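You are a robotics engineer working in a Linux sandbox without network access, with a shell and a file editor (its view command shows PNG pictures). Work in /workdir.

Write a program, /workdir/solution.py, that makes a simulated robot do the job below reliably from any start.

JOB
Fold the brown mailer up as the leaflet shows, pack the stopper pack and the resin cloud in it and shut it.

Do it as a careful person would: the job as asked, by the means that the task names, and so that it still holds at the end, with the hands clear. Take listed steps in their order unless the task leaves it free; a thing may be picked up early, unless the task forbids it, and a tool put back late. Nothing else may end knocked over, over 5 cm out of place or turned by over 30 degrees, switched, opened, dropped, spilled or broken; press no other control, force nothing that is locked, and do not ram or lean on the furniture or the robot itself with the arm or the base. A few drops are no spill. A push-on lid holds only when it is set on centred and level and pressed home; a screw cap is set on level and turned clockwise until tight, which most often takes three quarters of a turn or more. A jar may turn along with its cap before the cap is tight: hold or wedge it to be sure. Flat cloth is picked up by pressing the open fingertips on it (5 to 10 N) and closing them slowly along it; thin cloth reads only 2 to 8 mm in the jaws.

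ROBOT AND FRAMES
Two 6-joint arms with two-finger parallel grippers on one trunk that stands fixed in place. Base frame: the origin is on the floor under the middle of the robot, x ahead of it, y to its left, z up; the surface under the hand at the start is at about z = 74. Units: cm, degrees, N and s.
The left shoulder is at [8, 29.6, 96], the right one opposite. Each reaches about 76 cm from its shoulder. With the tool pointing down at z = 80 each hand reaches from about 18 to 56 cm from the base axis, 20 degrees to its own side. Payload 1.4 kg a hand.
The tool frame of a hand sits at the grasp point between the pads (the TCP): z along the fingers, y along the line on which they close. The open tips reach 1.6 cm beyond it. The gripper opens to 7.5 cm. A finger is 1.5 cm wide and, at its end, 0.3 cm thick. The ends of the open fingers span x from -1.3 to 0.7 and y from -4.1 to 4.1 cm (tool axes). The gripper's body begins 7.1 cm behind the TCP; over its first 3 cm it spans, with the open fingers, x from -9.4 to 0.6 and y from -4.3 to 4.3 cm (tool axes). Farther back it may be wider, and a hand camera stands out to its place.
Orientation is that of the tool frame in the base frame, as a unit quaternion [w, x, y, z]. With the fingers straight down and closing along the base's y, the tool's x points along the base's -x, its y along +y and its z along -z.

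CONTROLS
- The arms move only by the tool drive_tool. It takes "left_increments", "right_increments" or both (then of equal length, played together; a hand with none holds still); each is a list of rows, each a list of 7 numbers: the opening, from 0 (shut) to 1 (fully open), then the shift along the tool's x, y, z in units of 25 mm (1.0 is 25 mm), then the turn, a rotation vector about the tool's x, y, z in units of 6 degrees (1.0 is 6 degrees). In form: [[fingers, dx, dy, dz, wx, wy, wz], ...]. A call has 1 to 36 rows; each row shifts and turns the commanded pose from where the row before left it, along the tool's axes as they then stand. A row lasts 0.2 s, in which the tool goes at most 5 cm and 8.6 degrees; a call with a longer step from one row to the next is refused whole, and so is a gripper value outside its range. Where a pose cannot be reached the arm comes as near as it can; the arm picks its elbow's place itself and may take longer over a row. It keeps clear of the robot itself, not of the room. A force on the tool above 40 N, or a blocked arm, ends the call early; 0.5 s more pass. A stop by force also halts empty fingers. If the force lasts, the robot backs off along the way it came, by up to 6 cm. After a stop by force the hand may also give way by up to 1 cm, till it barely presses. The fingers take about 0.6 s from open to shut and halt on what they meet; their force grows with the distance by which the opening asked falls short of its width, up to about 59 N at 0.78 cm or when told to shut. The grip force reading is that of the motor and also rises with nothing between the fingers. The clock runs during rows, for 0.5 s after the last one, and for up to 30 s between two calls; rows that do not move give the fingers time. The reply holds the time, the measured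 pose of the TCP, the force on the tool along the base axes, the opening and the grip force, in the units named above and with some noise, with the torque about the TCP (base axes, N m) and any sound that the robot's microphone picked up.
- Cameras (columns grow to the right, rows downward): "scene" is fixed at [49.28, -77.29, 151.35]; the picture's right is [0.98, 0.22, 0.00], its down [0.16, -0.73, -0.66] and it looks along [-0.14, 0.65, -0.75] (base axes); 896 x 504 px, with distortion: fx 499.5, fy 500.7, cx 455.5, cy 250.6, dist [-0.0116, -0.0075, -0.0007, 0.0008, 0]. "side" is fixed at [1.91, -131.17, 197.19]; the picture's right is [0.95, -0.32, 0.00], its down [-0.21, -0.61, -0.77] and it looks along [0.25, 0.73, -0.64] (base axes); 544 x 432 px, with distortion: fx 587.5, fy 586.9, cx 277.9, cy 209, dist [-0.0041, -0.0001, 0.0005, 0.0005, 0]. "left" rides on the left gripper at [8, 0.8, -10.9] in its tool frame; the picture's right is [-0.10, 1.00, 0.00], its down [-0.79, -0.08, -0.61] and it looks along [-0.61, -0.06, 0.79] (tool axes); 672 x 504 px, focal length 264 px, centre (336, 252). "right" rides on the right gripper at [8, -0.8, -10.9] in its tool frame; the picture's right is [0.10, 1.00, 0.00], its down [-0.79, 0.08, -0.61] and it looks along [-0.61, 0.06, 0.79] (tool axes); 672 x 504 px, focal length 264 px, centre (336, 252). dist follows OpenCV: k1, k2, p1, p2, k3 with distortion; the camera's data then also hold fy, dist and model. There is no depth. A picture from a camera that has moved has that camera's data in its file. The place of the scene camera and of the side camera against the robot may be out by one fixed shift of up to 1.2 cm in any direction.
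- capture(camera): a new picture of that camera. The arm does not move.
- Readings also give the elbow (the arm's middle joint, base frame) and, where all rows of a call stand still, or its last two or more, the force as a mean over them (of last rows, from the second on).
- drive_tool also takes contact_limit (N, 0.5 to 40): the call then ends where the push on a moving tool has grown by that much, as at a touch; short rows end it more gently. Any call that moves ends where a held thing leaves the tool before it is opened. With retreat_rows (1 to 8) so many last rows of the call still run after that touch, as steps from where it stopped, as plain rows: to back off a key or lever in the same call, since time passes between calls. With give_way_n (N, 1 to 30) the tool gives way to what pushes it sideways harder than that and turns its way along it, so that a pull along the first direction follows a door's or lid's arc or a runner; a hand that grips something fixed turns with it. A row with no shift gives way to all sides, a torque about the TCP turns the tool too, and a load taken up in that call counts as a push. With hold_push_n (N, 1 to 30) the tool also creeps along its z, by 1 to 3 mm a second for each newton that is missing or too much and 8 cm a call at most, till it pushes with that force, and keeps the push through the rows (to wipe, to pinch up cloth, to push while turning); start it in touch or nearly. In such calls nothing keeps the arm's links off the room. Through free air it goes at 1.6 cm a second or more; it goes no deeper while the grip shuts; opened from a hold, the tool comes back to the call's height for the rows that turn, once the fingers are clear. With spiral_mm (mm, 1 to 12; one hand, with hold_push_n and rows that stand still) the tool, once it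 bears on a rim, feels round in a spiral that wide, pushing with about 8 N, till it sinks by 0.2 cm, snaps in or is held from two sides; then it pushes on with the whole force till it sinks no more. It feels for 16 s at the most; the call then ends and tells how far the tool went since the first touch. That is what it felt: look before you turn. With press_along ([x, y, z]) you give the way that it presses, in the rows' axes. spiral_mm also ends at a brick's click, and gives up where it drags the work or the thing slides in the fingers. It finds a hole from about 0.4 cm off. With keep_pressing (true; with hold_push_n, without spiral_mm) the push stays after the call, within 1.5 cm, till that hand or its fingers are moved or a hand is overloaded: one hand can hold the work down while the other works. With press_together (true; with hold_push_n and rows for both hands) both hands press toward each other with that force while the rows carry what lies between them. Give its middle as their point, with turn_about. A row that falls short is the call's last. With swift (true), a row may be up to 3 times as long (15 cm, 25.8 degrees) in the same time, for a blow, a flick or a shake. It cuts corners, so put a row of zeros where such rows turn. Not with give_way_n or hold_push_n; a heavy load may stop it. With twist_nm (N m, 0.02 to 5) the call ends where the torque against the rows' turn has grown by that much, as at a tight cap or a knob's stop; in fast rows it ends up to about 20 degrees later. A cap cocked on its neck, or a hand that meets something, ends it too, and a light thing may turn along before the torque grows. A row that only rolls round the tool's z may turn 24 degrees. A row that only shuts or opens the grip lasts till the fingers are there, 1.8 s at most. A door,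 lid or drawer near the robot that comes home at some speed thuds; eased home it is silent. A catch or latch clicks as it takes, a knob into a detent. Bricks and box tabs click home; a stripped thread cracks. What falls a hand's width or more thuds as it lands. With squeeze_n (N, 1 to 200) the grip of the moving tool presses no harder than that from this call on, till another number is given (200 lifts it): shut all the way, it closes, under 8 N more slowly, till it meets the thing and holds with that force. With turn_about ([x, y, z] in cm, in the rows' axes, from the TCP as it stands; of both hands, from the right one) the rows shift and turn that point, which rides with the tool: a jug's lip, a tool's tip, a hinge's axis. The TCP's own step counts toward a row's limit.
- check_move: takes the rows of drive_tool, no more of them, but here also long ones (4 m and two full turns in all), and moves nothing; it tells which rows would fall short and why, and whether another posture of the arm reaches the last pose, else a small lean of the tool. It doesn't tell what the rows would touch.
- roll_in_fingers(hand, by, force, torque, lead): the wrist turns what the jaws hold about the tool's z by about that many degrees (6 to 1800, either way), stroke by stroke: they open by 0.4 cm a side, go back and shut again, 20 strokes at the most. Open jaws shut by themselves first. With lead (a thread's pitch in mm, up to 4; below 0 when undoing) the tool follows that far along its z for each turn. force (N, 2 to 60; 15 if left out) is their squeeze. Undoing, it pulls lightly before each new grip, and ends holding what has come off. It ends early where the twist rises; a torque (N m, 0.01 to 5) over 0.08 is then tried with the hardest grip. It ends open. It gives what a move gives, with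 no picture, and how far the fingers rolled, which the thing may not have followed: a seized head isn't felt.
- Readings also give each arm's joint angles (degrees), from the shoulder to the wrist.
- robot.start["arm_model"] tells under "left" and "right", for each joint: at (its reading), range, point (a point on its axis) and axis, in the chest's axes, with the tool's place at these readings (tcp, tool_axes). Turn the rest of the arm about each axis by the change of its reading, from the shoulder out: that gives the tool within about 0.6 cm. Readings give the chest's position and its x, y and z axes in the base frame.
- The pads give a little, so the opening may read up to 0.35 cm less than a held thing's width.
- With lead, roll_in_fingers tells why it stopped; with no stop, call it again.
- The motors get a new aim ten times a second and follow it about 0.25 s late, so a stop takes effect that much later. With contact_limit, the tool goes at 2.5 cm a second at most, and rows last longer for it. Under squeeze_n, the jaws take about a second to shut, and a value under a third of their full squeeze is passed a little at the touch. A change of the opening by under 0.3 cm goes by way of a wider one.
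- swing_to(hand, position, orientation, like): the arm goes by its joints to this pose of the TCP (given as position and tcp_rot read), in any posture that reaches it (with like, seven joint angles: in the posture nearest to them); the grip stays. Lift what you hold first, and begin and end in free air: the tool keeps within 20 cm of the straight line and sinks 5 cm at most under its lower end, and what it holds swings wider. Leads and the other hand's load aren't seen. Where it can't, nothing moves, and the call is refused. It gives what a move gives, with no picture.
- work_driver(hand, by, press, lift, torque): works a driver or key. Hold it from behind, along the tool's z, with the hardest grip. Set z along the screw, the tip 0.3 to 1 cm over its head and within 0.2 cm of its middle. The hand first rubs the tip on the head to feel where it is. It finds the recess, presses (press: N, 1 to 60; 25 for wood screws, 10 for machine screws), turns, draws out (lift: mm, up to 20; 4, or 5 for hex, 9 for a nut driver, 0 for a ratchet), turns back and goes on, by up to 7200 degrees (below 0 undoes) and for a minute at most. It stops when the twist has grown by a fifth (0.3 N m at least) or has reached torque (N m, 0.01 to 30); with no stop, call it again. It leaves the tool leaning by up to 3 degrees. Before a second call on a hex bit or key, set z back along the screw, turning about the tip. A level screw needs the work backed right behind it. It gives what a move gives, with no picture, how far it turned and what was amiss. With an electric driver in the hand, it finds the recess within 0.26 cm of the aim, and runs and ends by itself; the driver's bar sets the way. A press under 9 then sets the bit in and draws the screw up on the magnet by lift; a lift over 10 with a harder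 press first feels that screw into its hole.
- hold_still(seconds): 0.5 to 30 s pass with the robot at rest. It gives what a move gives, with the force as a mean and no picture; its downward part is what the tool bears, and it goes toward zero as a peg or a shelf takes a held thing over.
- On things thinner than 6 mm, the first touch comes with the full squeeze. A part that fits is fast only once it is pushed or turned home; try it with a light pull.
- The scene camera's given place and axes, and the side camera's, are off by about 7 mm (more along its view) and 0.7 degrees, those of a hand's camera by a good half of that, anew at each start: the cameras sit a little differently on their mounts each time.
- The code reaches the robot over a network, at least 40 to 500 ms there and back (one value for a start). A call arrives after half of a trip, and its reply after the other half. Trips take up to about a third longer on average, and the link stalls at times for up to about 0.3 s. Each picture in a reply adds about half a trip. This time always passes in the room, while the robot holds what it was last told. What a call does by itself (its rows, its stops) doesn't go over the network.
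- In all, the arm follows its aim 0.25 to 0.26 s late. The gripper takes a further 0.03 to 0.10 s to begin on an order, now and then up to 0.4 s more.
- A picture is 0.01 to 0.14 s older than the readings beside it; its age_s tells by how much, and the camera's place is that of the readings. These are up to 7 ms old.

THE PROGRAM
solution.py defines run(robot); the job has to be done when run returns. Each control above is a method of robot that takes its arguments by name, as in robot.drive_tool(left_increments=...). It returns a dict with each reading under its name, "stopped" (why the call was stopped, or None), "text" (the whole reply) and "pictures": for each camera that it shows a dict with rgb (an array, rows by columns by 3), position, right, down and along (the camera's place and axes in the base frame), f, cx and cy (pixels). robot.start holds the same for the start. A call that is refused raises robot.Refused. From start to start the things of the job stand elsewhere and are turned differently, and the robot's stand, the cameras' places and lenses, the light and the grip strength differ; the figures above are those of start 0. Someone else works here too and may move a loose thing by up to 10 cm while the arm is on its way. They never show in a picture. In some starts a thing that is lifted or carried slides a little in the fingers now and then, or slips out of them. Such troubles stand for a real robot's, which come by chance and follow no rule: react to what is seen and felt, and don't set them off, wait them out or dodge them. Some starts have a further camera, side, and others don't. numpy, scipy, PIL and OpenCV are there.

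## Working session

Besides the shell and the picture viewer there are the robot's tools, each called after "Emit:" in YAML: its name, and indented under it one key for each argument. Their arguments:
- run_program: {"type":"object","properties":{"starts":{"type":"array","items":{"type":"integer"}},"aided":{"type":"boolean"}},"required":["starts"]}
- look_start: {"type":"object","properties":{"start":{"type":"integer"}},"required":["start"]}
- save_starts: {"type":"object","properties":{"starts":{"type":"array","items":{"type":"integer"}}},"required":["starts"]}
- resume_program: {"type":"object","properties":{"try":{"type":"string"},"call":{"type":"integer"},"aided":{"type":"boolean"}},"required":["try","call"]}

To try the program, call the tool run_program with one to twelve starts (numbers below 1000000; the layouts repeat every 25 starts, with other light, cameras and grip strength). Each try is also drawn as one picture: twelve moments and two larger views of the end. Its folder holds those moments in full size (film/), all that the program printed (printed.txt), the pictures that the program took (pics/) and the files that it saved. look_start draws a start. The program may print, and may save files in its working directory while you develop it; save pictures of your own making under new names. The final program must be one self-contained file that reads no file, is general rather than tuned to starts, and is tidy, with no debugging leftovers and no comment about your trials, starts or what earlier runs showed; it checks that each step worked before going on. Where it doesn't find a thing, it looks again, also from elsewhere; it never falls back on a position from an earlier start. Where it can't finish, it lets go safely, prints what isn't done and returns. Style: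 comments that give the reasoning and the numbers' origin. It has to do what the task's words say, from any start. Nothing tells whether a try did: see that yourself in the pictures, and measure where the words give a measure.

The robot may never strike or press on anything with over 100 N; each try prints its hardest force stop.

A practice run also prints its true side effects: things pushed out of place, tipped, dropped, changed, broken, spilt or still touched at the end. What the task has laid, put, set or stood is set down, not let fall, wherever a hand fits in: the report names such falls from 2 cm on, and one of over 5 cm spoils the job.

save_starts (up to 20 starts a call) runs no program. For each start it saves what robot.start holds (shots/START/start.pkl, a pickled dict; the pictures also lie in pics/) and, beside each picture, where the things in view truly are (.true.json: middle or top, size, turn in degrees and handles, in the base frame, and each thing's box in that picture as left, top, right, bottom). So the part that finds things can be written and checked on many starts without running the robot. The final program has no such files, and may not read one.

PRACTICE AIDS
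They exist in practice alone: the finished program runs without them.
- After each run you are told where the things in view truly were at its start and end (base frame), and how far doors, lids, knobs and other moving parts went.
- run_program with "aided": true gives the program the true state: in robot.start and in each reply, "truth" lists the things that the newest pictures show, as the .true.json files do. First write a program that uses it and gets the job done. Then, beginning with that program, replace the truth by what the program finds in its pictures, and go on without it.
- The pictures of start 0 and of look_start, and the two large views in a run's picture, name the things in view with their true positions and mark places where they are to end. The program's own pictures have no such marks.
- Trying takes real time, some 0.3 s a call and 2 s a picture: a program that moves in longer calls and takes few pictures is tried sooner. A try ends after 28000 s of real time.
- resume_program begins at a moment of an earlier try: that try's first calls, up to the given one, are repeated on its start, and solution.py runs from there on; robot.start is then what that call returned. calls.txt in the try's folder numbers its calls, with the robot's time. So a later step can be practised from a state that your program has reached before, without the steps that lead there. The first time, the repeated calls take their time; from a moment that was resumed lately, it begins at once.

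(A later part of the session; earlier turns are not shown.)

```bash
cd /workdir && cat src/k_fold.py src/l_run.py; cat exp/dbg.py; cat exp/e1.py; cat mk
```

```text
HOLDS = {front_grip: ("front", 4), front_bend: ("front", 4), lid_grip: ("back", 8)}  # the wall, the way in (cm)


class Folder:
    """The folds. A crease keeps about six tenths of what it is bent, more if held, so each is overbent."""

    def __init__(self, bench):
        self.bench, self.rig, self.est = bench, bench.rig, bench.est
        self.holder = None  # the hand that holds the box by a wall
        self.grip_at = None  # its waypoint for each angle of that wall
        self.rest = {"front": 0, "back": 0}  # where the walls stand by themselves
        self.pin = None  # the hand that pins a flat side to the table

    def go(self, hand, stops, step=1.5, turn=7, **options):
        self.rig.move({hand: [(s.pose(hand, self.est.box()), s.gap) for s in stops]}, step, turn, **options)
        trace_stop(self, hand, stops[-1])  # DEBUG

    def come(self, hand, stop):
        self.bench.travel(hand, stop.pose(hand, self.est.box()), stop.gap)
        trace_stop(self, hand, stop)  # DEBUG

    def clamp(self, hand):
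        self.rig.move({hand: (None, 0)}, squeeze_n=200)
        if not self.has_card(hand):
            raise Failed("the jaws missed the card")

    def has_card(self, hand):
        return 0.08 < self.rig.opening(hand) < 0.8

    def furthest(self, hand, stop_at, angles):
        """The largest of the angles whose waypoint the arm reaches. A joint's stop may come 4 degrees early."""
        def reached(angle):
            stop, box = stop_at(angle), self.est.box()
            poses = stop.pressing(0).pose(hand, box), self.est.read_pose(hand, stop.pose(hand, box))
            return all(joints_for(hand, T)[1] > 4 and self_clearance({hand: T}) > 0.3 for T in poses)

        return max(filter(reached, angles), default=angles[0])

    def fold(self, hand, lookout, likely, least, act, tries=4):
        """Work on a crease, the first of those whose likely angles are given, until it is seen to stay folded."""
        crease = next(iter(likely))
        for attempt in range(tries):
            log("== fold", crease, attempt)  # DEBUG
            try:
                act()
            except Failed as why:
                log("   failed:", why)  # DEBUG
                self.recover(hand)
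            self.come(hand, lookout)
            if self.bench.inspect(hand, 0.8, **likely)[crease] >= least - attempt:
                return
        raise Failed(f"the crease '{crease}' does not stay folded")

    def recover(self, hand):
        """After a mishap the working hand draws back, and a hand that holds the box sets it straight."""
        self.rig.back_off(hand)
        self.let_up()
        if self.holder == OTHER[hand]:
            self.go(self.holder, [self.grip_at()], 1, 4)
        else:
            self.holder = None
            self.bench.park(OTHER[hand])

    def hold_down(self, hand):
        self.come(hand, HOLD_DOWN.pressing(0).shifted(0, 0, 4))
        self.go(hand, [HOLD_DOWN.pressing(0).shifted(0, 0, 1.2)])
        self.pin = hand
        self.bench.bear_down({hand: HOLD_DOWN.pose(hand, self.est.box())}, HOLD_DOWN.press)

    def let_up(self):
        if self.pin:
            hand, self.pin = self.pin, None
            self.rig.move({hand: [pose(z * UP) @ self.rig.where(hand) for z in (0.5, 6)]}, 1.5)

    def take_hold(self, hand, grip_at):
        """Grip a standing wall, by which the box is then held and moved."""
        if (self.holder, self.grip_at) == (hand, grip_at):
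            return
        self.let_go()
        self.bench.park(OTHER[hand])
        wall, depth = HOLDS[grip_at]
        for tries_left in (2, 1, 0):
            self.come(hand, grip_at(self.est.angles()[wall]).backed(depth + 1).shifted(2, 0, 0).opened(4))
            self.rest[wall] = self.bench.inspect(hand)[wall]
            self.go(hand, [grip_at(self.rest[wall]).backed(by).opened(3.5) for by in (depth, 0)], 1)
            try:
                self.clamp(hand)
                return self.stand_up(hand, grip_at, self.rest[wall])
            except Failed:
                self.rig.back_off(hand)
                if not tries_left:
                    raise

    def stand_up(self, hand, grip_at, angle):
        self.go(hand, [grip_at(a) for a in np.linspace(angle, 90, 5)], 1)
        self.holder, self.grip_at = hand, grip_at
        self.est.assume(HOLDS[grip_at][0], 90, 2)

    def let_go(self):
        if self.holder:
            hand, self.holder = self.holder, None
            wall, depth = HOLDS[self.grip_at]
            grip = self.grip_at(self.rest[wall])
            self.go(hand, [grip, grip.opened(3.5), grip.opened(3.5).backed(depth + 2)], 1.2)
            self.est.assume(wall, self.rest[wall], 3)

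    def carry(self, work):
        """Move the box by its front wall to where there is room for some work."""
        goal = self.bench.better_spot(work + [{self.holder: self.grip_at()}], 14)
        if goal is not None:
            self.bench.park(OTHER[self.holder])
            B = self.est.box()
            grip = inv(B) @ self.rig.aim(self.holder)
            self.rig.move({self.holder: [between(B, goal, s) @ grip for s in np.linspace(0, 1, 5)]}, 2, 5)
            self.est.assume_box(goal, 0.5, 3)

    def prise(self, hand):
        """Lift the front wall far enough off the table for a finger to get under it."""
        def act():
            self.bench.slide(prise_work(hand), 7)
            self.bench.park(OTHER[hand])
            path = Prise(max(self.est.angles()["front"], 0))
            self.come(hand, path.down.shifted(0, 0, 6))
            self.bench.inspect(hand, 0.3)
            self.go(hand, [path.down.shifted(0, 0, 1.2 + path.height)], 2.5)
            self.bench.inspect(hand, 0.3)
            self.go(hand, [path.down.shifted(0, 0, 0.8)], 0.6)
            drop = self.bench.bear_down({hand: path.standing(0).pose(hand, self.est.box())}, 17)[hand]
            closing = [path.standing(s).shifted(0, 0, -drop) for s in (0.25, 0.5, 0.75, 1)]
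            self.go(hand, [s for s in closing for _ in range(2)], settle=2, squeeze_n=25)
            by = self.furthest(hand, path.rocked, range(30, 56, 2))
            # Lifting the edge takes 4 N; a squeeze of 12 N holds it by friction without buckling the card.
            self.go(hand, [closing[-1].opened(path.rocked(0).gap)], settle=2, squeeze_n=12)
            self.go(hand, [path.rocked(a).shifted(0, 0, -drop) for a in np.linspace(0, by, 8)], 2, 8)
            self.rig.wait(5)
            rest = 0.56 * (by - 10)
            free = path.at(rest, path.closing).opened(path.gap)._replace(point=path.down.point)
            self.go(hand, [path.rocked(rest).pressing(15), *[free.pressing(15)] * 3,
                           free.shifted(0, 0, 0.35), free.shifted(3, 0, 1.8)], 0.6, 4)

        self.fold(hand, Prise.LOOKOUT, {"front": (22, 30, 12, 2)}, 16, act, 7)

    def scoop_front(self, hand):
        """Get the low front wall into the jaws and stand it up."""
        self.bench.slide(scoop_work(hand), 2)
        self.hold_down(OTHER[hand])
        self.come(hand, Stop(vec(7, -11, 7), rx(25) @ inward(0, 20), 3))
        angle = self.bench.inspect(hand)["front"]
        under = front_scoop(angle, 3).shifted(0, -0.5, 0)
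        self.go(hand, [under.backed(2.8), under], 1)
        self.go(hand, [front_scoop(angle, 1.4), front_scoop(50, 0.4)], 0.5)
        self.clamp(hand)
        self.let_up()
        self.bench.park(OTHER[hand])
        self.stand_up(hand, front_bend, 50)

    def raise_front(self):
        hand = self.bench.best_hand(prise_work, self.est.box())[0]

        def act():
            if self.est.angles()["front"] < 10:
                self.prise(hand)
            if self.est.angles()["front"] < 50:
                self.scoop_front(hand)
            self.take_hold(hand, front_bend)
            self.carry(front_work(hand))
            most = self.furthest(hand, front_bend, range(120, 141))
            log("most", hand, most)  # DEBUG
            # At 142 degrees the ears bear on the side panels; the wall is pressed against that stop.
            push = [front_push(most, most + s * (148 - most), 12 * s) for s in (0.3, 0.6, 1)]
            self.go(hand, [front_bend(a) for a in np.linspace(90, most, 10)] + push, 1, 5)
            self.rig.wait(HOLD + 60 * (self.rig.robot.start["left_position"][0] > 30))
            self.go(hand, push[::-1] + [front_bend(a).opened(0.5) for a in np.linspace(most, 90, 6)], 1)
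            self.rest["front"] = 84
            self.let_go()

        self.fold(hand, WALL_LOOKOUT, {"front": (90, 65, 40, 20)}, 82, act)

    def take_back(self, hand):
        """Get the back wall's ear into the jaws, and return that wall's angle."""
        angle, other = self.est.angles()["back"], OTHER[hand]
        self.take_hold(other, front_grip)
        self.carry(back_work(hand))
        lowering = [tipping(hand, s) for s in np.linspace(np.interp(angle, (0, 40), (1, 0)), 0, 5)]
        grip = lowering[0][hand] if angle < 45 else back_grip(angle)
        self.come(hand, grip.opened(6).backed(5.5))
        self.bench.inspect(hand)
        self.go(other, [stops[other] for stops in lowering[::-1]], 1, 3, settle=2)
        self.go(hand, [grip.opened(6).backed(by).shifted(0, 0, -0.2 * by) for by in (4.5, 0)], 0.8)
        self.clamp(hand)
        if angle < 45:
            self.rig.move({h: [stops[h].pose(h, self.est.box()) for stops in lowering] for h in HANDS}, 0.6, 3)
        trace_stop(self, hand, back_grip(45))  # DEBUG
        return max(angle, 45)

    def raise_back(self):
        hand = self.bench.best_hand(back_work, self.est.box())[0]

        def act():
            self.go(hand, [back_grip(a) for a in np.linspace(self.take_back(hand), 90, 6)], 1, 5)
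            self.est.assume("back", 90, 5)
            self.let_go()
            self.bench.park(OTHER[hand])
            most = self.furthest(hand, back_grip, range(120, 143))
            log("most", hand, most)  # DEBUG
            self.go(hand, [back_grip(a) for a in np.linspace(90, most, 6)], 1, 5)
            self.rig.wait(HOLD)
            self.go(hand, [back_grip(a, 0.5) for a in np.linspace(most, 84, 6)] + [back_grip(84, 3), back_grip(84, 3).backed(5)], 1)

        self.fold(hand, STAND_OFF, {"back": (80, 60, 40, 20, 2)}, 76, act)

    def stand_by(self, hand, grip_at, work):
        """The other hand holds the box where this one has room, and this one looks at it."""
        self.take_hold(OTHER[hand], grip_at)
        self.carry(work)
        self.come(hand, STAND_OFF)
        self.bench.inspect(hand, 0.8)

    def fold_ear(self, hand, wall):
        crease = wall + "_ear" + LETTER[hand]
        most = 155 if wall == "front" else 150

        def act():
            start = ear_push(wall, self.est.angles()[crease] - 28)
            self.go(hand, [start.shifted(4.5, 0, 2), start], 3)
            self.go(hand, [ear_push(wall, a) for a in np.linspace(self.est.angles()[crease] - 28, most, 13)], 0.7)
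            self.rig.wait(4)
            self.go(hand, [ear_push(wall, a) for a in np.linspace(most, 65, 5)] + [ear_push(wall, 65).backed(5)], 1.2)

        self.fold(hand, STAND_OFF, {crease: (85, 60, 30, 0)}, 62, act)

    def roll_side(self, hand):
        """Raise a side wall, roll it over the ears and press its tab home."""
        rig = self.rig
        names = [part + LETTER[hand] for part in ("outer", "top", "inner")]

        def scoop():
            # The holder tips the box by 7 degrees, so that the fingertips get under the far end.
            grip = rig.aim(self.holder)
            pivot = self.est.box() @ pose((-8.84 * SIDE[hand], 0, 0))
            self.go(hand, [SIDE_SCOOP[0].shifted(-2, -1, 5), SIDE_SCOOP[0]], 3)
            rig.move({self.holder: pivot @ pose(R=ry(-7 * SIDE[hand])) @ inv(pivot) @ grip}, 1, 3)
            try:
                self.go(hand, SIDE_SCOOP[1:] + [side_stroke(12, 45, 0)], 0.7)
            finally:
                rig.move({self.holder: grip}, 0.5, 3)

        def act():
            outer, top, inner = (self.est.angles()[name] for name in names)
            total = outer + top + inner
            if total < 12:
                scoop()
            elif top + inner < 45:
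                gap = np.interp(total, (55, 90), (0, FULL_GAP))
                touch = side_stroke(90, 45, gap)._replace(p=on("innerR", 19.8, -1, -1, outerR=outer, topR=top, innerR=inner))
                self.go(hand, [touch.shifted(5, 0, 5), touch.shifted(5, 0, 0), touch], 2)
            else:
                # A side that has sprung back is gathered in: the outer finger stands it up again.
                wide = Stop(vec(9.2, -1, 3.3), SIDE_ROLL[90].R, FULL_GAP, finger(-1, FULL_GAP))
                self.go(hand, [wide.shifted(7.5, 0, 4), wide.shifted(6, 0, 0)], 2)
                self.go(hand, [wide], 0.8)
                total = 135
            self.go(hand, [stop for angle, stop in SIDE_ROLL.items() if angle > 1.2 * total], 0.8)
            self.go(hand, [side_pinch(1.6, 0, 1.3)], 0.3)
            self.go(hand, [side_pinch(1.3, -3)], 0.5, settle=4, squeeze_n=22)
            for z in (0.8, 0.3, -0.1):
                if "click" not in rig.reply["text"]:
                    self.go(hand, [side_pinch(z, -5)], 0.3)
            self.go(hand, [side_pinch(1.6), side_pinch(2.2, 0, 3), side_pinch(6, 0, 5), side_pinch(12, 0, FULL_GAP)],
                    squeeze_n=200)

        self.fold(hand, STAND_OFF, dict(zip(names, ((90, 50, 45, 0), (80, 40, 0, 0), (100, 50, 0, 0)))), 84, act)

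    def fold_wing(self, hand):
        crease = "wing" + LETTER[hand]

        def act():
            angle = self.est.angles()[crease]
            if angle < 55:
                self.go(hand, [wing_grip(angle).backed(6).opened(5), wing_grip(angle).opened(5)], 2)
                self.clamp(hand)
                self.go(hand, [wing_grip(a) for a in np.linspace(angle, 80, 9)], 1, 6)
                self.go(hand, WING_PUSH, 0.5, 5)
                self.go(hand, [wing_grip(a, 2.6) for a in np.linspace(178, 80, 6)] + [wing_grip(80, 2.6).backed(5)], 1.2)
            else:
                # Pinched flat against the lid, a wing comes back to just square.
                self.go(hand, [wing_pinch(14, 2.7, 6).shifted(0, -0.0, 0)], 3)
                self.go(hand, [wing_pinch(7, 2.5, 5.5), wing_pinch(5, 2.8, 5)], 0.8)
                self.go(hand, [wing_pinch(4.2, 3.8, 3.3), wing_pinch(4.4, 5.0, 0.6)], 0.5, settle=1)
                self.go(hand, [wing_pinch(5, 3, 5), wing_pinch(8, 2.3, 6), wing_pinch(14, 2.3, 6)], 1.2)

        self.fold(hand, STAND_OFF, {crease: (88, 65, 35, 0)}, 85, act)

    def fold_tuck(self, hand):
        def act():
            angle = self.est.angles()["tuck"]
            astride = tuck_grip(angle - 10).opened(7)
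            self.go(hand, [astride.shifted(6, 0, 5), astride.shifted(0, 0, 4.5), astride], 2)
            self.go(hand, [tuck_grip(angle)], 1)
            self.clamp(hand)
            self.go(hand, [tuck_grip(a, 0, 9) for a in np.linspace(angle, 80, 9)], 1, 5)
            self.go(hand, [tuck_grip(a, gap, 10) for a, gap in
                           ((85, 0.8), (92, 1.5), (100, 2.5), (110, 3.2), (118, 3.2), (125, 3.2))], 0.5, 5)
            self.rig.wait(3)
            self.go(hand, [tuck_grip(a, 3.2) for a in (110, 90, 70, 55)] + [tuck_grip(55, 3.2).backed(5)], 1.2)

        self.fold(hand, LID_LOOKOUT, {"tuck": (55, 75, 30, 0), "lid": (1, 1, 1, 1)}, 38, act)

    def shut(self, hand):
        """Only the tuck flap's spring against the front wall holds the lid, so it is bent no further than needed."""
        def act():
            lid, tuck = max(self.est.angles()["lid"], 0), self.est.angles()["tuck"]
            if lid < 60 or tuck < 80:
                over = lid_fork(lid, min(tuck, 60) - 5, 3, 0, 4.5).shifted(0, 0, 3 + lid / 12)
                self.go(hand, [over.shifted(4, 0, 2), over], 2)
                self.go(hand, [lid_fork(lid, t, 3, 3, wider) for t, wider in ((60, 4), (75, 3), (90, 1.5))], 0.7, 5)
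                # At 120 degrees the flap's end passes 1.4 cm inside the front wall.
                self.go(hand, [lid_fork(max(a, lid), t, wrist) for a, t, wrist in (
                    (10, 100, 3), (20, 108, 3), (30, 114, 3), (40, 120, 12), (50, 120, 22), (60, 120, 30), (70, 120, 30))], 0.7, 5)
                self.go(hand, [lid_press(75, 22)], 0.7, 5)
            else:
                self.go(hand, [lid_press(lid, press=0).shifted(0, 0, z) for z in (6, 1)], 2)
            self.go(hand, [lid_press(88), lid_press(92, press=7)], 0.7, 5)
            self.rig.wait(30)
            self.go(hand, [lid_press(90, press=0).shifted(0, 0, z) for z in (1, 11)], 1)

        self.fold(hand, LID_LOOKOUT, {"lid": (91, 70, 70, 45, 20), "tuck": (89, 104, 60, 65, 65)}, 87, act)


def steps(bench):
    """The job in the leaflet's order; each step is named before it is done."""
    folder, packer = Folder(bench), Packer(bench)
    G.folder, G.packer = folder, packer  # DEBUG

    def side(hand):
        folder.stand_by(hand, lid_grip, side_work(hand))
        folder.fold_ear(hand, "back")
        folder.fold_ear(hand, "front")

    def wings():
        for hand in HANDS:
            folder.stand_by(hand, front_grip, wing_work(hand))
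            folder.fold_wing(hand)

    def lid():
        hand = bench.best_hand(lid_work, bench.est.box())[0]
        folder.carry(lid_work(hand))
        folder.let_go()
        bench.park(OTHER[hand])
        folder.come(hand, LID_LOOKOUT)
        bench.inspect(hand)
        folder.fold_tuck(hand)
        folder.shut(hand)

    def pack():
        folder.let_go()
        bench.park()
        for name in ITEMS:
            packer.pack(name)

    return [("survey", bench.survey),
            ("clear", packer.clear_away),
            ("front", folder.raise_front),
            ("back", folder.raise_back),
            ("earsR", lambda: side("right")),
            ("sideR", lambda: folder.roll_side("right")),
            ("earsL", lambda: side("left")),
            ("sideL", lambda: folder.roll_side("left")),
            ("pack", pack),
            ("wings", wings),
            ("lid", lid),
            ("end", bench.park)]
# ---- development only
import builtins, pickle, time, copy, os
np.set_printoptions(precision=2,suppress=True,linewidth=200)
class G: ask=None; sync=False; dry=False; strict=False; match=''; n=0; T={}; seen=set(); log=None; verbose=False; rig=None; pt={}; touch={}
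def log(*a):
    if G.log is None: G.log=open('log.txt','w')
    builtins.print(*a,file=G.log,flush=True)
NAMES={'front wall':'front','back wall':'back','lid':'lid','tuck flap':'tuck'}
for _s,_S in (('left','L'),('right','R')):
    for _a,_b in (('front ear','front_ear'),('back ear','back_ear'),('lid wing','wing'),('outer wall','outer'),('wall top','top'),('inner wall','inner')): NAMES[_s+' '+_a]=_b+_S
def _upd(r):
    G.seen=set()
    for t in r.get('truth',[]):
        n=t['name'].replace('brown mailer ',''); n=NAMES.get(n,n); G.T[n]=t; G.seen.add(n)
class Spy:
    def __init__(s,robot): s._r=robot; s.start=robot.start; s.Refused=robot.Refused; _upd(robot.start)
    def __getattr__(s,name):
        def f(**k):
            r=getattr(s._r,name)(**k); G.n+=1; _upd(r)
            if name=='capture':
                c=k['camera']; d=r['pictures'][c]; e=G.rig.est; cv2.imwrite(f"p{G.n:03d}_{c}.jpg",d['rgb'][:,:,::-1],[cv2.IMWRITE_JPEG_QUALITY,93,cv2.IMWRITE_JPEG_SAMPLING_FACTOR,cv2.IMWRITE_JPEG_SAMPLING_FACTOR_444])
                with open('shots.pkl','ab') as o: pickle.dump(dict(n=G.n,cam=c,data={a:b for a,b in d.items() if a!='rgb'},readings={a:b for a,b in G.rig.reply.items() if a not in('pictures','truth','text')},x=e.x,P=e.P,mount=e.mount,tints=G.rig.tints,truth={n:G.T[n] for n in G.seen},ask=G.ask),o)
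                G.ask=None
            return r
        return f
def true_box():
    m=G.T['brown mailer']; return pose([*m['centre'][:2],74],rz(m['yaw']))
def tell(label='',force=0):
    if G.dry and G.verbose and not force: return
    if 'brown mailer' not in G.T: return log('   ',label)
    m=G.T['brown mailer']
    log('    TRUE',label,m['centre'],m['yaw'],m.get('tilt'),' '.join(f"{n}{'=' if n in G.seen else '?'}{t['now']:.0f}" for n,t in sorted(G.T.items()) if 'now' in t and abs(t['now'])>2.9))
def trace_fit(est,name,view,now,y,m,e):
    cam=nudged(now,y); ang={n:a+d for (n,a),d in zip(est.angles().items(),y[6:])}
    im=np.ascontiguousarray(view.pic.rgb[:,:,::-1])
    for uv in view.visible_edges(cam,ang)[2]: cv2.circle(im,tuple((uv*16).astype(int).tolist()),10,(0,255,0),-1,cv2.LINE_AA,4)
    cv2.imwrite(f'f{G.n:03d}_{name}.jpg',im)
    G.match=f'{int(m)}/{int(e)}'
    if m<.6*e: log(G.n,'fit',name,int(m),int(e),y[:6].round(1))
def trace_plan(rig,rows):
    for h,r in rows.items():
        q,m=min((joints_for(h,T) for T,_ in r),key=lambda a:a[1])
        if m<0: log('!! unreachable',G.n+1,h,round(m,1),q.round())
    n=len(r); c=min(self_clearance({h:rows[h][i][0] if h in rows else rig.command[h] for h in HANDS}) for i in sorted({*range(0,n,3),n-1}))
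    if c<1.5: log('!! close',G.n+1,round(c,1))
def trace_move(rig,rows):
    B=rig.est.box()
    with open('moves.pkl','ab') as f: pickle.dump((G.n,dict(rig.command),{k:v for k,v in rig.reply.items() if k not in('pictures','truth')}),f)
    if G.verbose:
        for h in rows:
            pt=G.pt.get(h,TIP); a=apply(inv(B)@rig.where(h),pt)
            log(G.n,h[0],a,'e',a-apply(inv(B)@rig.aim(h),pt),'F',np.round(rig.force(h)@B[:3,:3]).astype(int),'g',rig.reply[h+'_finger_gap'])
        if G.dry: tell(' '.join(f'{k}={v:.0f}' for k,v in G.touch.items()),1)
    for l in rig.reply['text'].split('\n'):
        if not l.startswith(('clock','left_','right_','chest','left joints','right joints','stops so','hardest press')): log(G.n,'  >>',l[:250])
    if G.strict and 'left the tool' not in rig.reply['text'] and (rig.reply['stopped'] or 'out of reach' in rig.reply['text']): raise SystemExit
def checkpoint(b,name):
    """save state so that resume_program can go on from this call"""
    d=dict(b.rig.__dict__); d['est']=dict(b.est.__dict__); d.pop('reply'); d.pop('robot')
    pickle.dump((d,(b.table and b.table.__dict__,b.items,[{k:(v.__name__ if callable(v) else v) for k,v in o.__dict__.items() if k not in('bench','rig','est')} for o in (G.folder,G.packer)]),G.n,G.T),open(f'ck_{name}.pkl','wb')); log('CHECKPOINT',name,'call',G.n,'clock',b.rig.reply['clock'])
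def restore(b,blob):
    d,(t,b.items,o),G.n,T=pickle.loads(blob); G.folder.__dict__.update(o[0]); G.folder.grip_at=globals().get(G.folder.grip_at); G.packer.__dict__.update(o[1]); b.est.__dict__.update(d.pop('est')); b.rig.__dict__.update(d); G.T={**T,**G.T}
    b.table=Table.__new__(Table); b.table.__dict__.update(t)
def trace_survey(b,pics):
    tb=b.table; im=np.dstack([np.clip(tb.to_any*12+60,0,255)*(tb.to_any>0)]*3).astype(np.uint8); im[tb.to_tall<0]=(90,0,0); im[abs(tb.depth(tb.cells))<.6]=(0,0,255)
    im[tb.index(np.vstack([apply(b.est.box(),surface_points({})),b.item_points()]))]=(0,120,0); cv2.imwrite('map.png',im[::-1,::-1])
    log('SURVEY edge',tb.azimuth,tb.edge,[len(s) for s in b.rig.shifts.values()],*[v.round(2) for v in b.rig.tints.values()]); trace_state(b,{})
    for n,T in b.items.items(): trace_item(n,(T,0))
def trace_item(n,f):
    t=G.T.get(n)
    if f is None: return log(G.n,'item',n,'none',t and t['centre'])
    log(G.n,'item',n,f[0][:2,3].round(1),round(f[1],2),*(('err',f[0][:2,3]-t['centre'][:2],round((yaw_of(f[0])-t['yaw']+90)%180-90)) if t else ()))
def trace_state(b,creases):
    if G.sync and set(creases)-G.seen:
        seen=set(G.seen); b.rig.picture('scene'); G.seen|=seen
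    A=b.est.angles(); B=b.est.box(); s=f"{G.n} STATE {B[0,3]:.1f} {B[1,3]:.1f} {yaw_of(B):.0f}"
    if 'brown mailer' in G.T:
        D=inv(true_box())@B; s+=f" err {D[0,3]:.1f} {D[1,3]:.1f} {yaw_of(D):.0f}"+(f" tilt {G.T['brown mailer'].get('tilt')}" if G.T['brown mailer'].get('tilt') else '')
    for n in CREASES:
        t=G.T.get(n,{}).get('now')
        if n in creases or (n in G.seen and t is not None and abs(t-A[n])>6): s+=f" {n}:{A[n]:.0f}~{b.est.spread(n)[0]:.0f}"+(f"({t:.0f}{'' if n in G.seen else '?'})" if t is not None else '')
    log(s,'m',G.match)
    for n in G.seen&set(CREASES) if G.sync else ():
        if abs(G.T[n]['now']-A[n])>3: b.est.assume(n,G.T[n]['now'],2)
def sync(j,s=2):
    for n in CREASES:
        if n in G.T and 'now' in G.T[n]: j.est.assume(n,G.T[n]['now'],s)
def need(n,lo,hi=999):
    if not lo<=G.T[n]['now']<=hi and not (G.dry and not hasattr(G,'O')): log('NEED',n); raise SystemExit
def trace_stop(f,h,s):
    rig=f.rig; B=rig.est.box(); k=SIDE[h]; a=apply(inv(B)@rig.where(h),s.point*(1,k,1))*(k,1,1)
    log('   .',G.n,h[0],s.p.round(1),'off',(a-s.p).round(1),'F',np.round(rig.force(h)@B[:3,:3]*(k,1,1)).astype(int),'g',round(rig.opening(h),1))
    if G.pics: rig.picture(h if G.pics is True else G.pics); tell()
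G.pics=False
def main(robot,last='end',pics=()):
    b=Bench(Rig(Spy(robot))); G.rig=b.rig; S=steps(b); names=[n for n,_ in S]; i=0
    if BLOB: restore(b,BLOB); i=names.index(AFTER)+1
    for n,f in S[i:names.index(last)+1]:
        G.pics=n in pics
        try: f()
        except Failed as e: log('FAILED',n,e); b.rig.picture('scene'); tell(); return b
        checkpoint(b,n)
    b.rig.picture('scene'); tell('END'); return b
def split(n=2):
    old=Folder.go
    def go(s,h,stops,*a,**k):
        for i in range(0,len(stops),n): old(s,h,stops[i:i+n],*a,**k)
    Folder.go=go
def run(robot):
    G.sync=True; main(robot,pics=('back','earsR','sideR','sideL','wings','lid'))
#!/bin/bash
# mk exp.py [checkpoint.pkl]
cd /workdir; cat src/*.py exp/dbg.py > solution.py
if [ -n "$2" ]; then python3 -c "print('BLOB='+repr(open('$2','rb').read())+';AFTER='+repr('$2'.split('ck_')[1][:-4]))" >> solution.py; else echo BLOB=None >> solution.py; fi
cat $1 >> solution.py; python3 -m py_compile solution.py
```

```bash
cd /workdir && cat src/i_bench.py src/f_rig.py
```

```text
DOWN = facing(-UP, (-1, 0, 0))
PARK = {h: pose((24, -28 * SIDE[h], 97), ry(-10) @ DOWN) for h in HANDS}
SPOTS = block(range(34, 54, 2), range(-16, 28, 2), range(-150, -29, 5))  # where the mailer may be worked on
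AMPLE = 18  # degrees of room in the joints beyond which more is no better


class Spot(NamedTuple):
    """A pose for the mailer, the margin of some work there, that less the cost of the way, and the margin now."""

    pose: np.ndarray
    margin: float
    merit: float
    present: float


class Bench:
    """Knows where things are on the table and where the arms have room to work."""

    def __init__(self, rig):
        self.rig, self.est = rig, rig.est
        self.table = None
        self.items = {}

    def park(self, *hands):
        for hand in hands or HANDS:
            if np.abs(pose_change(self.rig.where(hand), PARK[hand])).max() > 4:
                self.travel(hand, PARK[hand])

    def leeway(self, hand, T, gap, things):
        """How near an arm comes to the table, to points on it, to anything tall and to the robot itself."""
        pieces, local = gripper_pieces(gap), apply(inv(T), things)
        pts, radii = spheres(arm_capsules(hand, T)[2:])
        return min(*(np.linalg.norm(local - np.clip(local, P.min(0), P.max(0)), axis=1).min() for P in pieces),
                   apply(T, np.vstack(pieces))[:, 2].min() - TABLE_Z,
                   (np.min([np.linalg.norm(pts[:, None] - things, axis=2).min(1), pts[:, 2] - TABLE_Z,
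                            self.table.to_tall[self.table.index(pts)] + 1], 0) - radii).min(),
                   self_clearance({hand: T, OTHER[hand]: self.rig.where(OTHER[hand])}))

    def route(self, hand, goal, gap):
        """A way through free air: straight in the joints, with the ends backed out and raised as needed."""
        def exits(T):
            raised = [pose(z * UP) @ T @ pose(-back * UP) for back, z in ((4, 2), (0, 7), (5, 12), (3, 22))]
            return [joints_for(hand, P)[0] for P in [T] + [within_reach(hand, P, 6) for P in raised]]

        things = np.vstack([apply(self.est.box(), surface_points(self.est.angles())), self.item_points()])
        starts, ends, best = exits(self.rig.aim(hand)), exits(goal), (np.inf, None)
        for i, k in sorted(np.ndindex(len(starts), len(ends)), key=sum):
            corners, path, cost = [starts[0], starts[i], ends[k], ends[0]], [], 0.3 * (i + k)
            for leg, (a, b) in enumerate(zip(corners, corners[1:])):
                # About 3 cm apart: a degree moves the tips by 0.8 cm in the first joints, 0.1 in the last.
                n = int(np.ceil(np.abs((b - a) * (0.8, 0.8, 0.7, 0.4, 0.3, 0.2)).max() / 3))
                for s in np.linspace(0, 1, n + 1)[1:]:
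                    if cost < best[0]:
                        path.append((arm_chain(hand, a + s * (b - a))[0], np.interp(leg + s, (1, 2), (self.rig.gap[hand], gap))))
                        cost += max(0, 2.5 - self.leeway(hand, *path[-1], things)) ** 3
            best = min(best, (cost, path), key=lambda option: option[0])
        if best[0] > 12: log("   route", hand, round(best[0]), len(best[1]))  # DEBUG
        return best[1] + [(goal, gap)]

    def travel(self, hand, goal, gap=FULL_GAP):
        """Take an empty hand to a pose in free air, or as near as it reaches."""
        goals = (within_reach(hand, pose(z * UP) @ goal, 4) for z in (0, 1.5, 3, 5, 8))
        goal = first_good(goals, lambda T: self_clearance({hand: T}), 1)[0]
        try:
            self.rig.move({hand: self.route(hand, goal, gap)}, 4.5, 8.4, squeeze_n=200)
        except Failed:
            self.rig.back_off(hand)
            self.rig.move({hand: self.route(hand, goal, gap)}, 3, 8.4, squeeze_n=200)
        self.rig.regain(hand)

    def look_around(self, height=107):
        """Pictures from all cameras, the hands looking ahead, outward and down in turn."""
        pictures = []
        for x, y, z, turn, tilt in ((31, 19, height, -8, 28), (26, 24, 98, 45, 15), (24, 28, 97, 0, 10)):
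            self.rig.move({h: (pose((x, -y * s, z), rz(-turn * s) @ ry(-tilt) @ DOWN), FULL_GAP)
                           for h, s in SIDE.items()}, 4, 8)
            pictures += [self.rig.picture(camera) for camera in ("scene", *HANDS)]
        return pictures

    def survey(self):
        """Find the blank, learn the arms' and cameras' errors from it, then find the items and map the table."""
        rig = self.rig
        rig.move({h: (PARK[h], FULL_GAP) for h in HANDS}, 4, 8)
        pictures = [Picture("scene", rig.robot.start["pictures"]["scene"], rig.robot.start)]
        for height in (107, 101, 96):
            pictures += self.look_around(height)
            rig.tints = {c: table_tint([p for p in pictures if p.camera == c]) for c in ("scene", *HANDS)}
            views = [rig.view(p) for p in pictures]
            everywhere = block(range(22, 66, 4), range(-30, 52, 4), range(-180, 180, 15))
            self.est.assume_box(search_mailer(views, {}, everywhere), 2, 4)
            if any([self.est.see(rig.view(p)) for p in pictures[-3:-2] + pictures[-8:-6]]):
                break
        else:
            raise Failed("the mailer was not found")
        for hand in HANDS:
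            pictures += self.calibrate(hand)
        views = [rig.view(p) for p in pictures]
        for name in ITEMS:
            self.find_item(name, views)
        self.table = Table(views, np.vstack([apply(self.est.box(), surface_points({})), self.item_points()]))
        trace_survey(self, pictures)  # DEBUG

    def calibrate(self, hand):
        """Look at the blank from close by with the wrist turned every way."""
        s, pictures = SIDE[hand], []
        for offset, tilt, sway, roll in (((0, 6, 14), 25, 0, 0), ((-6, 10, 8), 10, 15, 70), ((6, 4, 8), 35, -20, -60),
                                         ((0, 12, 8), 15, -10, -30), ((0, 0, 7), 40, 10, 30)):
            p = self.est.box()[:3, 3] + vec(*offset) * (1, -s, 1)
            way = rz(atan2d(*(p - ARM_BASE[hand])[1::-1]))
            for nearer in range(0, 21, 2):
                T = tip_at(p - 0.7 * nearer * way[:, 0], way @ ry(-tilt - nearer) @ rx(s * sway) @ rz(s * roll) @ DOWN)
                if self.room({hand: T, OTHER[hand]: PARK[OTHER[hand]]}) > 10:
                    self.rig.move({hand: T}, 4, 8)
                    pictures.append(self.rig.picture(hand))
                    if not self.est.see(self.rig.view(pictures[-1])):
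                        self.relocate(hand)
                    break
        self.rig.move({hand: PARK[hand]}, 4, 8)
        return pictures

    def find_item(self, name, views=None):
        """Take the item's place from the views that agree best; look round again while none shows it."""
        for height in (107, 101, 96, None):
            found = [f for f in (spot_item(view, name) for view in views or []) if f]
            if found:
                middle = np.median([T[:3, 3] for T, _ in found], 0)
                self.items[name] = min(found, key=lambda f: np.linalg.norm(f[0][:3, 3] - middle) + 5 * f[1])[0]
                return
            if height:
                self.park()
                views = [self.rig.view(p) for p in self.look_around(height)]
        raise Failed(f"the {name} was not found")

    def item_points(self, but=None):
        outline = block((-3.7, -1.2, 1.2, 3.7), (-2, 0, 2), (1.8,))
        return np.vstack([vec(0, 0, 0)] + [apply(T, outline) for name, T in self.items.items() if name != but])

    def relocate(self, camera, tries=None):
        """Find the mailer anew, up to 12 cm from where it was."""
        rig, B = self.rig, self.est.box()
        pictures = {c: rig.picture(c) for c in ("scene", *HANDS)}
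        near = block(range(-12, 13, 3), range(-12, 13, 3), range(-45, 46, 15)) + (B[0, 3], B[1, 3], yaw_of(B))
        self.est.assume_box(search_mailer([rig.view(p) for p in pictures.values()], self.est.angles(), near), 1.5, 6)
        tell("relocate")  # DEBUG
        if not any([self.est.see(rig.view(pictures[c]), tries=tries) for c in ("scene", camera)]):
            raise Failed("the mailer does not look as expected")

    def inspect(self, camera, moved=0.4, **creases):
        """Measure the mailer's place, and the given creases starting from each of their likely angles."""
        self.est.loosen("box", (moved, moved, 0, 0, 0, 4 * moved))
        for name, angle in self.est.angles().items():
            self.est.loosen(name, 0.3 + 0.02 * abs(angle))
        for name, angles in creases.items():
            self.est.assume(name, angles[0], max(np.ptp(angles) / 2, 4))
        tries = [dict(zip(creases, angles)) for angles in zip(*creases.values())]
        G.ask = creases  # DEBUG
        if not self.rig.look(camera, tries=tries):
            self.relocate(camera, tries)
        trace_state(self, creases)  # DEBUG
        return self.est.angles()

    def room(self, poses, enough=-np.inf):
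        """The least margin of some poses: degrees in the joints, or four times the cm to anything."""
        least = min(joints_for(h, T)[1] for h, T in poses.items())
        if least > enough:
            least = min(least, 4 * self_clearance(poses))
        if least > enough and self.table:
            pts, radii = spheres([c for h, T in poses.items() for c in arm_capsules(h, T)[3:] + hand_capsules(T)])
            least = min(least, 4 * (self.table.to_tall[self.table.index(pts)] - radii).min() + 4)
        return least

    def best_spot(self, work, B):
        """Where to move the mailer from pose B for some work."""
        table = self.table
        spots = np.vstack([(B[0, 3], B[1, 3], yaw_of(B)), SPOTS])
        way = spots - spots[0]
        way[:, 2] = wrap(way[:, 2])
        cost = 0.2 * np.linalg.norm(way[:, :2], axis=1) + 0.05 * np.abs(way[:, 2])
        # The floor's middle, and whatever is pressed on, has to be well on the table.
        pressed = [s.p for stops in work for s in stops.values() if s.press] + [(0, 0, 0)]
        limit = np.min([np.full(len(spots), AMPLE), 3 * table.depth(spots) - 9, 4 * table.depth(placed(spots, pressed)).min(1),
                        *(4 * self.elbow_room(spots[0] + s * way) + 9 * (1 - s) for s in (0.4, 0.7, 1))], 0)
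        merits = np.full(len(spots), -np.inf)
        for i in [0, *np.argsort(cost - limit)]:
            enough, least = merits.max() + cost[i], limit[i]
            for stops in work:
                if least > enough:
                    least = min(least, self.room({h: s.pose(h, flat_pose(*spots[i])) for h, s in stops.items()}, enough))
            merits[i] = least - cost[i] if least > enough else merits[i]
        best = merits.argmax()
        log("spot", spots[0].round(), "->", spots[best].round(), round(merits[best] + cost[best]), round(merits[0]))  # DEBUG
        return Spot(flat_pose(*spots[best]), merits[best] + cost[best], merits[best], merits[0])

    def better_spot(self, work, enough):
        """The best spot for some work, or None if the mailer may as well stay."""
        spot = self.best_spot(work, self.est.box())
        return spot.pose if spot.present < min(enough, spot.margin - 3) else None

    def best_hand(self, work_of, B):
        """The hand that has more room for some work, and the mailer's pose for it."""
        spots = {hand: self.best_spot(work_of(hand), B) for hand in HANDS}
        hand = max(HANDS, key=lambda h: spots[h].merit)
        return hand, spots[hand].pose

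    def elbow_room(self, spots):
        """How far the mailer would be from other things at each spot."""
        own, table = surface_points(self.est.angles()), self.table
        taken = np.zeros(table.SHAPE, bool)
        taken[table.index(self.item_points())] = True
        return np.minimum(table.to_any + 1, signed_distance(taken) - 0.5)[table.index(placed(spots, own))].min(1)

    def fingertip(self, hand, p, press=0, drag=(0, 0, 0)):
        """A pose, as upright as the reach allows, with the shut tips at p (base frame).

        drag is the way in which they pull what they press on; its friction and the joints' come to 0.8."""
        way = atan2d(*(p - ARM_BASE[hand])[1::-1])
        poses = (tip_at(p, rz(way) @ rx(sway) @ ry(-tilt) @ DOWN, CORNER) for sway in (0, -22, 22) for tilt in range(10, 57, 3))
        T = first_good(poses, lambda T: self.room({hand: T}, 0), 14)[0]
        return pushing(hand, T, press * (0.8 * np.asarray(drag) - UP), CORNER)

    def bear_down(self, poses, force):
        """Go to poses meant to press with a force, and on until it is felt. Returns each hand's further drop."""
        drop = dict.fromkeys(poses, 0.0)
        for _ in range(5):
            self.rig.move({h: pose(-drop[h] * UP) @ T for h, T in poses.items()}, 0.35)
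            # The reading is good to some 4 N, and the arm gives about 1 cm under 20 N.
            lack = {h: force - self.rig.force(h)[2] for h in poses}
            off = [h for h in poses if not -8 < lack[h] < 3]
            if not off:
                break
            for h in off:
                drop[h] += np.clip(lack[h] / 22, -0.4, 0.35)
        return drop

    def drag(self, tracks, press):
        """Press fingertips on something and pull it along their tracks (lists of points)."""
        rig = self.rig
        rig.move({h: (self.fingertip(h, track[0] + UP), 0) for h, track in tracks.items()})
        drop = self.bear_down({h: self.fingertip(h, track[0], press) for h, track in tracks.items()}, press)
        rig.move({h: [self.fingertip(h, b - drop[h] * UP, press, (b - a) / max(np.linalg.norm(b - a), 0.2))
                      for a, b in zip(track, track[1:])] for h, track in tracks.items()}, 1.2, settle=2)
        for _ in range(3):
            # The soft arms have to lead the tips by up to 3 cm before these follow.
            miss = {h: (track[-1] - apply(rig.where(h), CORNER)) * (1, 1, 0) for h, track in tracks.items()}
            if max(map(np.linalg.norm, miss.values())) > 0.6:
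                rig.move({h: pose(np.clip(miss[h], -1, 1)) @ rig.aim(h) for h in tracks}, 0.6, settle=1)
        rig.move({h: [self.fingertip(h, apply(rig.where(h), CORNER) + z * UP) for z in (0, 2, 9)] for h in tracks}, 1.5)

    def handholds(self, stations):
        """Two points of the flat blank, well apart, where the fingertips have most room all along its way."""
        rows = (-8 if self.est.angles()["front"] < 8 else -3.5, 8, 15)
        points = np.vstack([block((-16, -10, -5, 5, 10, 16), (0,), (0.2,)), block((-5, 5), rows, (0.2,))])
        points = [p for p in points if min(self.table.depth(apply(B, p)) for B in stations) > 2]
        options = {h: [(p, [self.fingertip(h, apply(B, p)) for B in stations]) for p in points] for h in HANDS}

        def merit(pair):
            (p, lefts), (q, rights) = pair
            room = min(self.room({"left": L, "right": R}) for L, R in zip(lefts, rights))
            crossed = max(0, *(R[1, 3] - L[1, 3] for L, R in zip(lefts, rights)))
            return min(room, 14) + min(np.linalg.norm(p - q), 17) - crossed - 2 * sum(T[2, 2] for T in lefts + rights)

        best = max(((left, right) for left in options["left"] for right in options["right"]), key=merit)
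        return {hand: p for hand, (p, _) in zip(HANDS, best)}

    def slide(self, work, enough):
        """Shift and turn the flat blank with two fingertips until some work has a margin that is enough."""
        for stroke in range(9):
            goal = self.better_spot(work, enough - stroke / 2)
            if goal is None:
                return
            B = self.est.box()
            share = 1 / max(np.ceil(abs(wrap(yaw_of(goal) - yaw_of(B))) / 50), 1)
            stations = [between(B, goal, s) for s in np.linspace(0, share, 7)]
            holds = self.handholds(stations[::3])
            log("slide", *holds.values())  # DEBUG
            self.park("right")
            for hand in HANDS:
                self.travel(hand, self.fingertip(hand, apply(B, holds[hand]) + 9 * UP), 0)
            self.inspect("right")
            if np.linalg.norm(self.est.box()[:3, 3] - B[:3, 3]) < 1:
                self.drag({h: [apply(T, p) for T in stations] for h, p in holds.items()}, 10)
                self.est.assume_box(stations[-1], 1.2, 6)
                self.inspect("left")


class Failed(Exception):
    """A step could not be done."""


FULL_GAP = 7.5


def facing(z, x):
    """Tool orientation with the fingers along z and the camera's side toward x."""
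    z = unit(z)
    x = unit(np.asarray(x, float) - z * np.dot(x, z))
    return np.array([x, np.cross(z, x), z]).T


def lean(azimuth, tilt):
    """The direction that is tilted from straight down toward an azimuth."""
    return vec(sind(tilt) * cosd(azimuth), sind(tilt) * sind(azimuth), -cosd(tilt))


def tip_at(p, R, point=TIP):
    """Tool pose that puts a point of the tool (by default the middle of the tips) at p."""
    return pose(np.asarray(p, float) - R @ np.asarray(point, float), R)


class Rig:
    """The robot with its errors taken out: poses given to it and got from it are true ones."""

    def __init__(self, robot):
        self.robot = robot
        self.reply = robot.start
        self.est = Estimate()
        self.command = {h: tool_pose(self.reply, h) for h in HANDS}
        self.gap = {h: min(self.reply[h + "_finger_gap"], FULL_GAP) for h in HANDS}
        self.shifts = {h: [] for h in HANDS}
        self.tints = {}
        self.adrift = set()  # hands whose command the robot has reset to a pose not known exactly

    def where(self, hand):
        return self.est.true_pose(hand, tool_pose(self.reply, hand))

    def aim(self, hand):
        return self.est.true_pose(hand, self.command[hand])

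    def opening(self, hand):
        return self.reply[hand + "_finger_gap"]

    def force(self, hand):
        return np.array(self.reply[hand + "_force"], float)

    def move(self, paths, step=2.5, turn=7.0, settle=0, **options):
        """Lead hands through waypoints, each a pose or (pose, gap), step cm a row at most.

        The n-th waypoints of both hands are reached together."""
        paths = {h: p if isinstance(p, list) else [p] for h, p in paths.items()}
        rows = {h: [(self.command[h], self.gap[h])] for h in paths}
        for i in range(max(map(len, paths.values()))):
            legs, n = {}, 1
            for h, path in paths.items():
                A, a = B, b = rows[h][-1]
                if i < len(path):
                    B, b = path[i] if isinstance(path[i], tuple) else (path[i], None)
                    B = A if B is None else within_reach(h, self.est.read_pose(h, B), 1)
                    b = a if b is None else b
                legs[h] = (A, a, B, b)
                d = pose_change(A, B)
                n = max(n, np.linalg.norm(d[:3]) / step, np.linalg.norm(d[3:]) / turn, abs(b - a) / (2 * step))
            n = int(np.ceil(n - 1e-6))
            for h, (A, a, B, b) in legs.items():
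                rows[h] += [(between(A, B, k / n), a + (b - a) * k / n) for k in range(1, n + 1)]
        rows = {h: r[1:] + r[-1:] * settle for h, r in rows.items()}
        trace_plan(self, rows)  # DEBUG
        done, total = 0, len(next(iter(rows.values())))
        while done < total:
            calls = {}
            for h in rows:
                calls[h + "_increments"] = []
                for T, gap in rows[h][done:done + 36]:
                    D = inv(self.command[h]) @ T
                    shift, turn = D[:3, 3], rotvec(D[:3, :3])
                    # After a stop the first step can be longer than a row may be.
                    share = 1 / max(1, np.linalg.norm(shift) / 4.9, np.linalg.norm(turn) / 8.5)
                    self.command[h], self.gap[h] = between(self.command[h], T, share), gap
                    row = (np.clip(gap / FULL_GAP, 0, 1), *share * shift / 2.5, *share * turn / 6)
                    calls[h + "_increments"].append([float(v) for v in row])
            self.reply = self.robot.drive_tool(**calls, **options)
            trace_move(self, rows)  # DEBUG
            text = self.reply["text"]
            if not self.reply["stopped"] and "out of reach" not in text:
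                done += 36
                continue
            # The robot then takes up its command from where the hand has got to.
            last = re.search(r"row (\d+)", text)
            done = min(done + (int(last[1]) if last else 36), total)
            for h in rows:
                self.command[h], self.gap[h] = rows[h][done - 1]
            for h in HANDS:
                if self.reply["stopped"] or h + " hand" in text:
                    self.command[h] = tool_pose(self.reply, h)
                    self.adrift.add(h)
            # Card that gives way between the fingers is taken for a lost load; that is no reason to stop.
            if "left the tool" not in text:
                raise Failed("a move ended early: " + str(self.reply["stopped"] or "out of reach"))

    def back_off(self, hand):
        """Stop pushing, let go, and draw the fingers out the way they point."""
        T = self.where(hand)
        out = T @ pose(-5 * UP)
        try:
            self.move({hand: [T, (None, max(self.opening(hand) + 1, 3)), pose(UP) @ out, pose(6 * UP) @ out]},
                      1.5, squeeze_n=200)
        except Failed:
            pass  # as far as it goes will do

    def regain(self, hand):
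        """In free air a hand rests within 3 mm of its command, which is thus known again."""
        if hand in self.adrift:
            self.adrift.remove(hand)
            meant, self.command[hand] = self.aim(hand), tool_pose(self.reply, hand)
            self.move({hand: meant})

    def wait(self, seconds):
        for part in np.diff(np.linspace(0, seconds, int(np.ceil(seconds / 30)) + 1)):
            self.reply = self.robot.hold_still(seconds=float(part))

    def picture(self, camera):
        """A new picture, which keeps its camera's name and the robot's readings."""
        pic = Picture(camera, self.robot.capture(camera=camera)["pictures"][camera], self.reply)
        if camera in HANDS and self.opening(camera) > 7 and len(self.shifts[camera]) < 7:
            shift = mount_shift(pic, camera, self.opening(camera))
            if shift is not None:
                self.shifts[camera].append(shift)
                self.est.mount[camera] = pose(np.median(self.shifts[camera], 0)) @ CAMERA_MOUNT[camera]
        return pic

    def view(self, pic):
        """A picture with its camera's best known pose, and blanked out where the arms were."""
        pieces = [(block(*zip(*PLATE)), 1.0)]
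        ball = np.vstack([np.eye(3), -np.eye(3), block((-1, 1), (-1, 1), (-1, 1)) / 3 ** 0.5]) * 1.1
        for h in HANDS:
            T = self.est.true_pose(h, tool_pose(pic.readings, h))
            margin = 0.1 if h == pic.camera else 0.4
            pieces += [(apply(T, P), margin) for P in gripper_pieces(pic.readings[h + "_finger_gap"])]
            links = [(ARM_BASE[h] - 5 * UP, ARM_BASE[h], 4.5)] + arm_capsules(h, T)[:3 if h == pic.camera else None]
            pieces += [(np.vstack([a + r * ball, b + r * ball]), 0.3) for a, b, r in links]
            if h == pic.camera:
                pic.T = T @ self.est.mount[h]
        if pic.camera not in HANDS:
            pic.T = nudged(pic.read, self.est.x[self.est.at[pic.camera]])
        return View(pic, self.tints[pic.camera], pieces)

    def look(self, camera, **options):
        return self.est.see(self.view(self.picture(camera)), **options)
```

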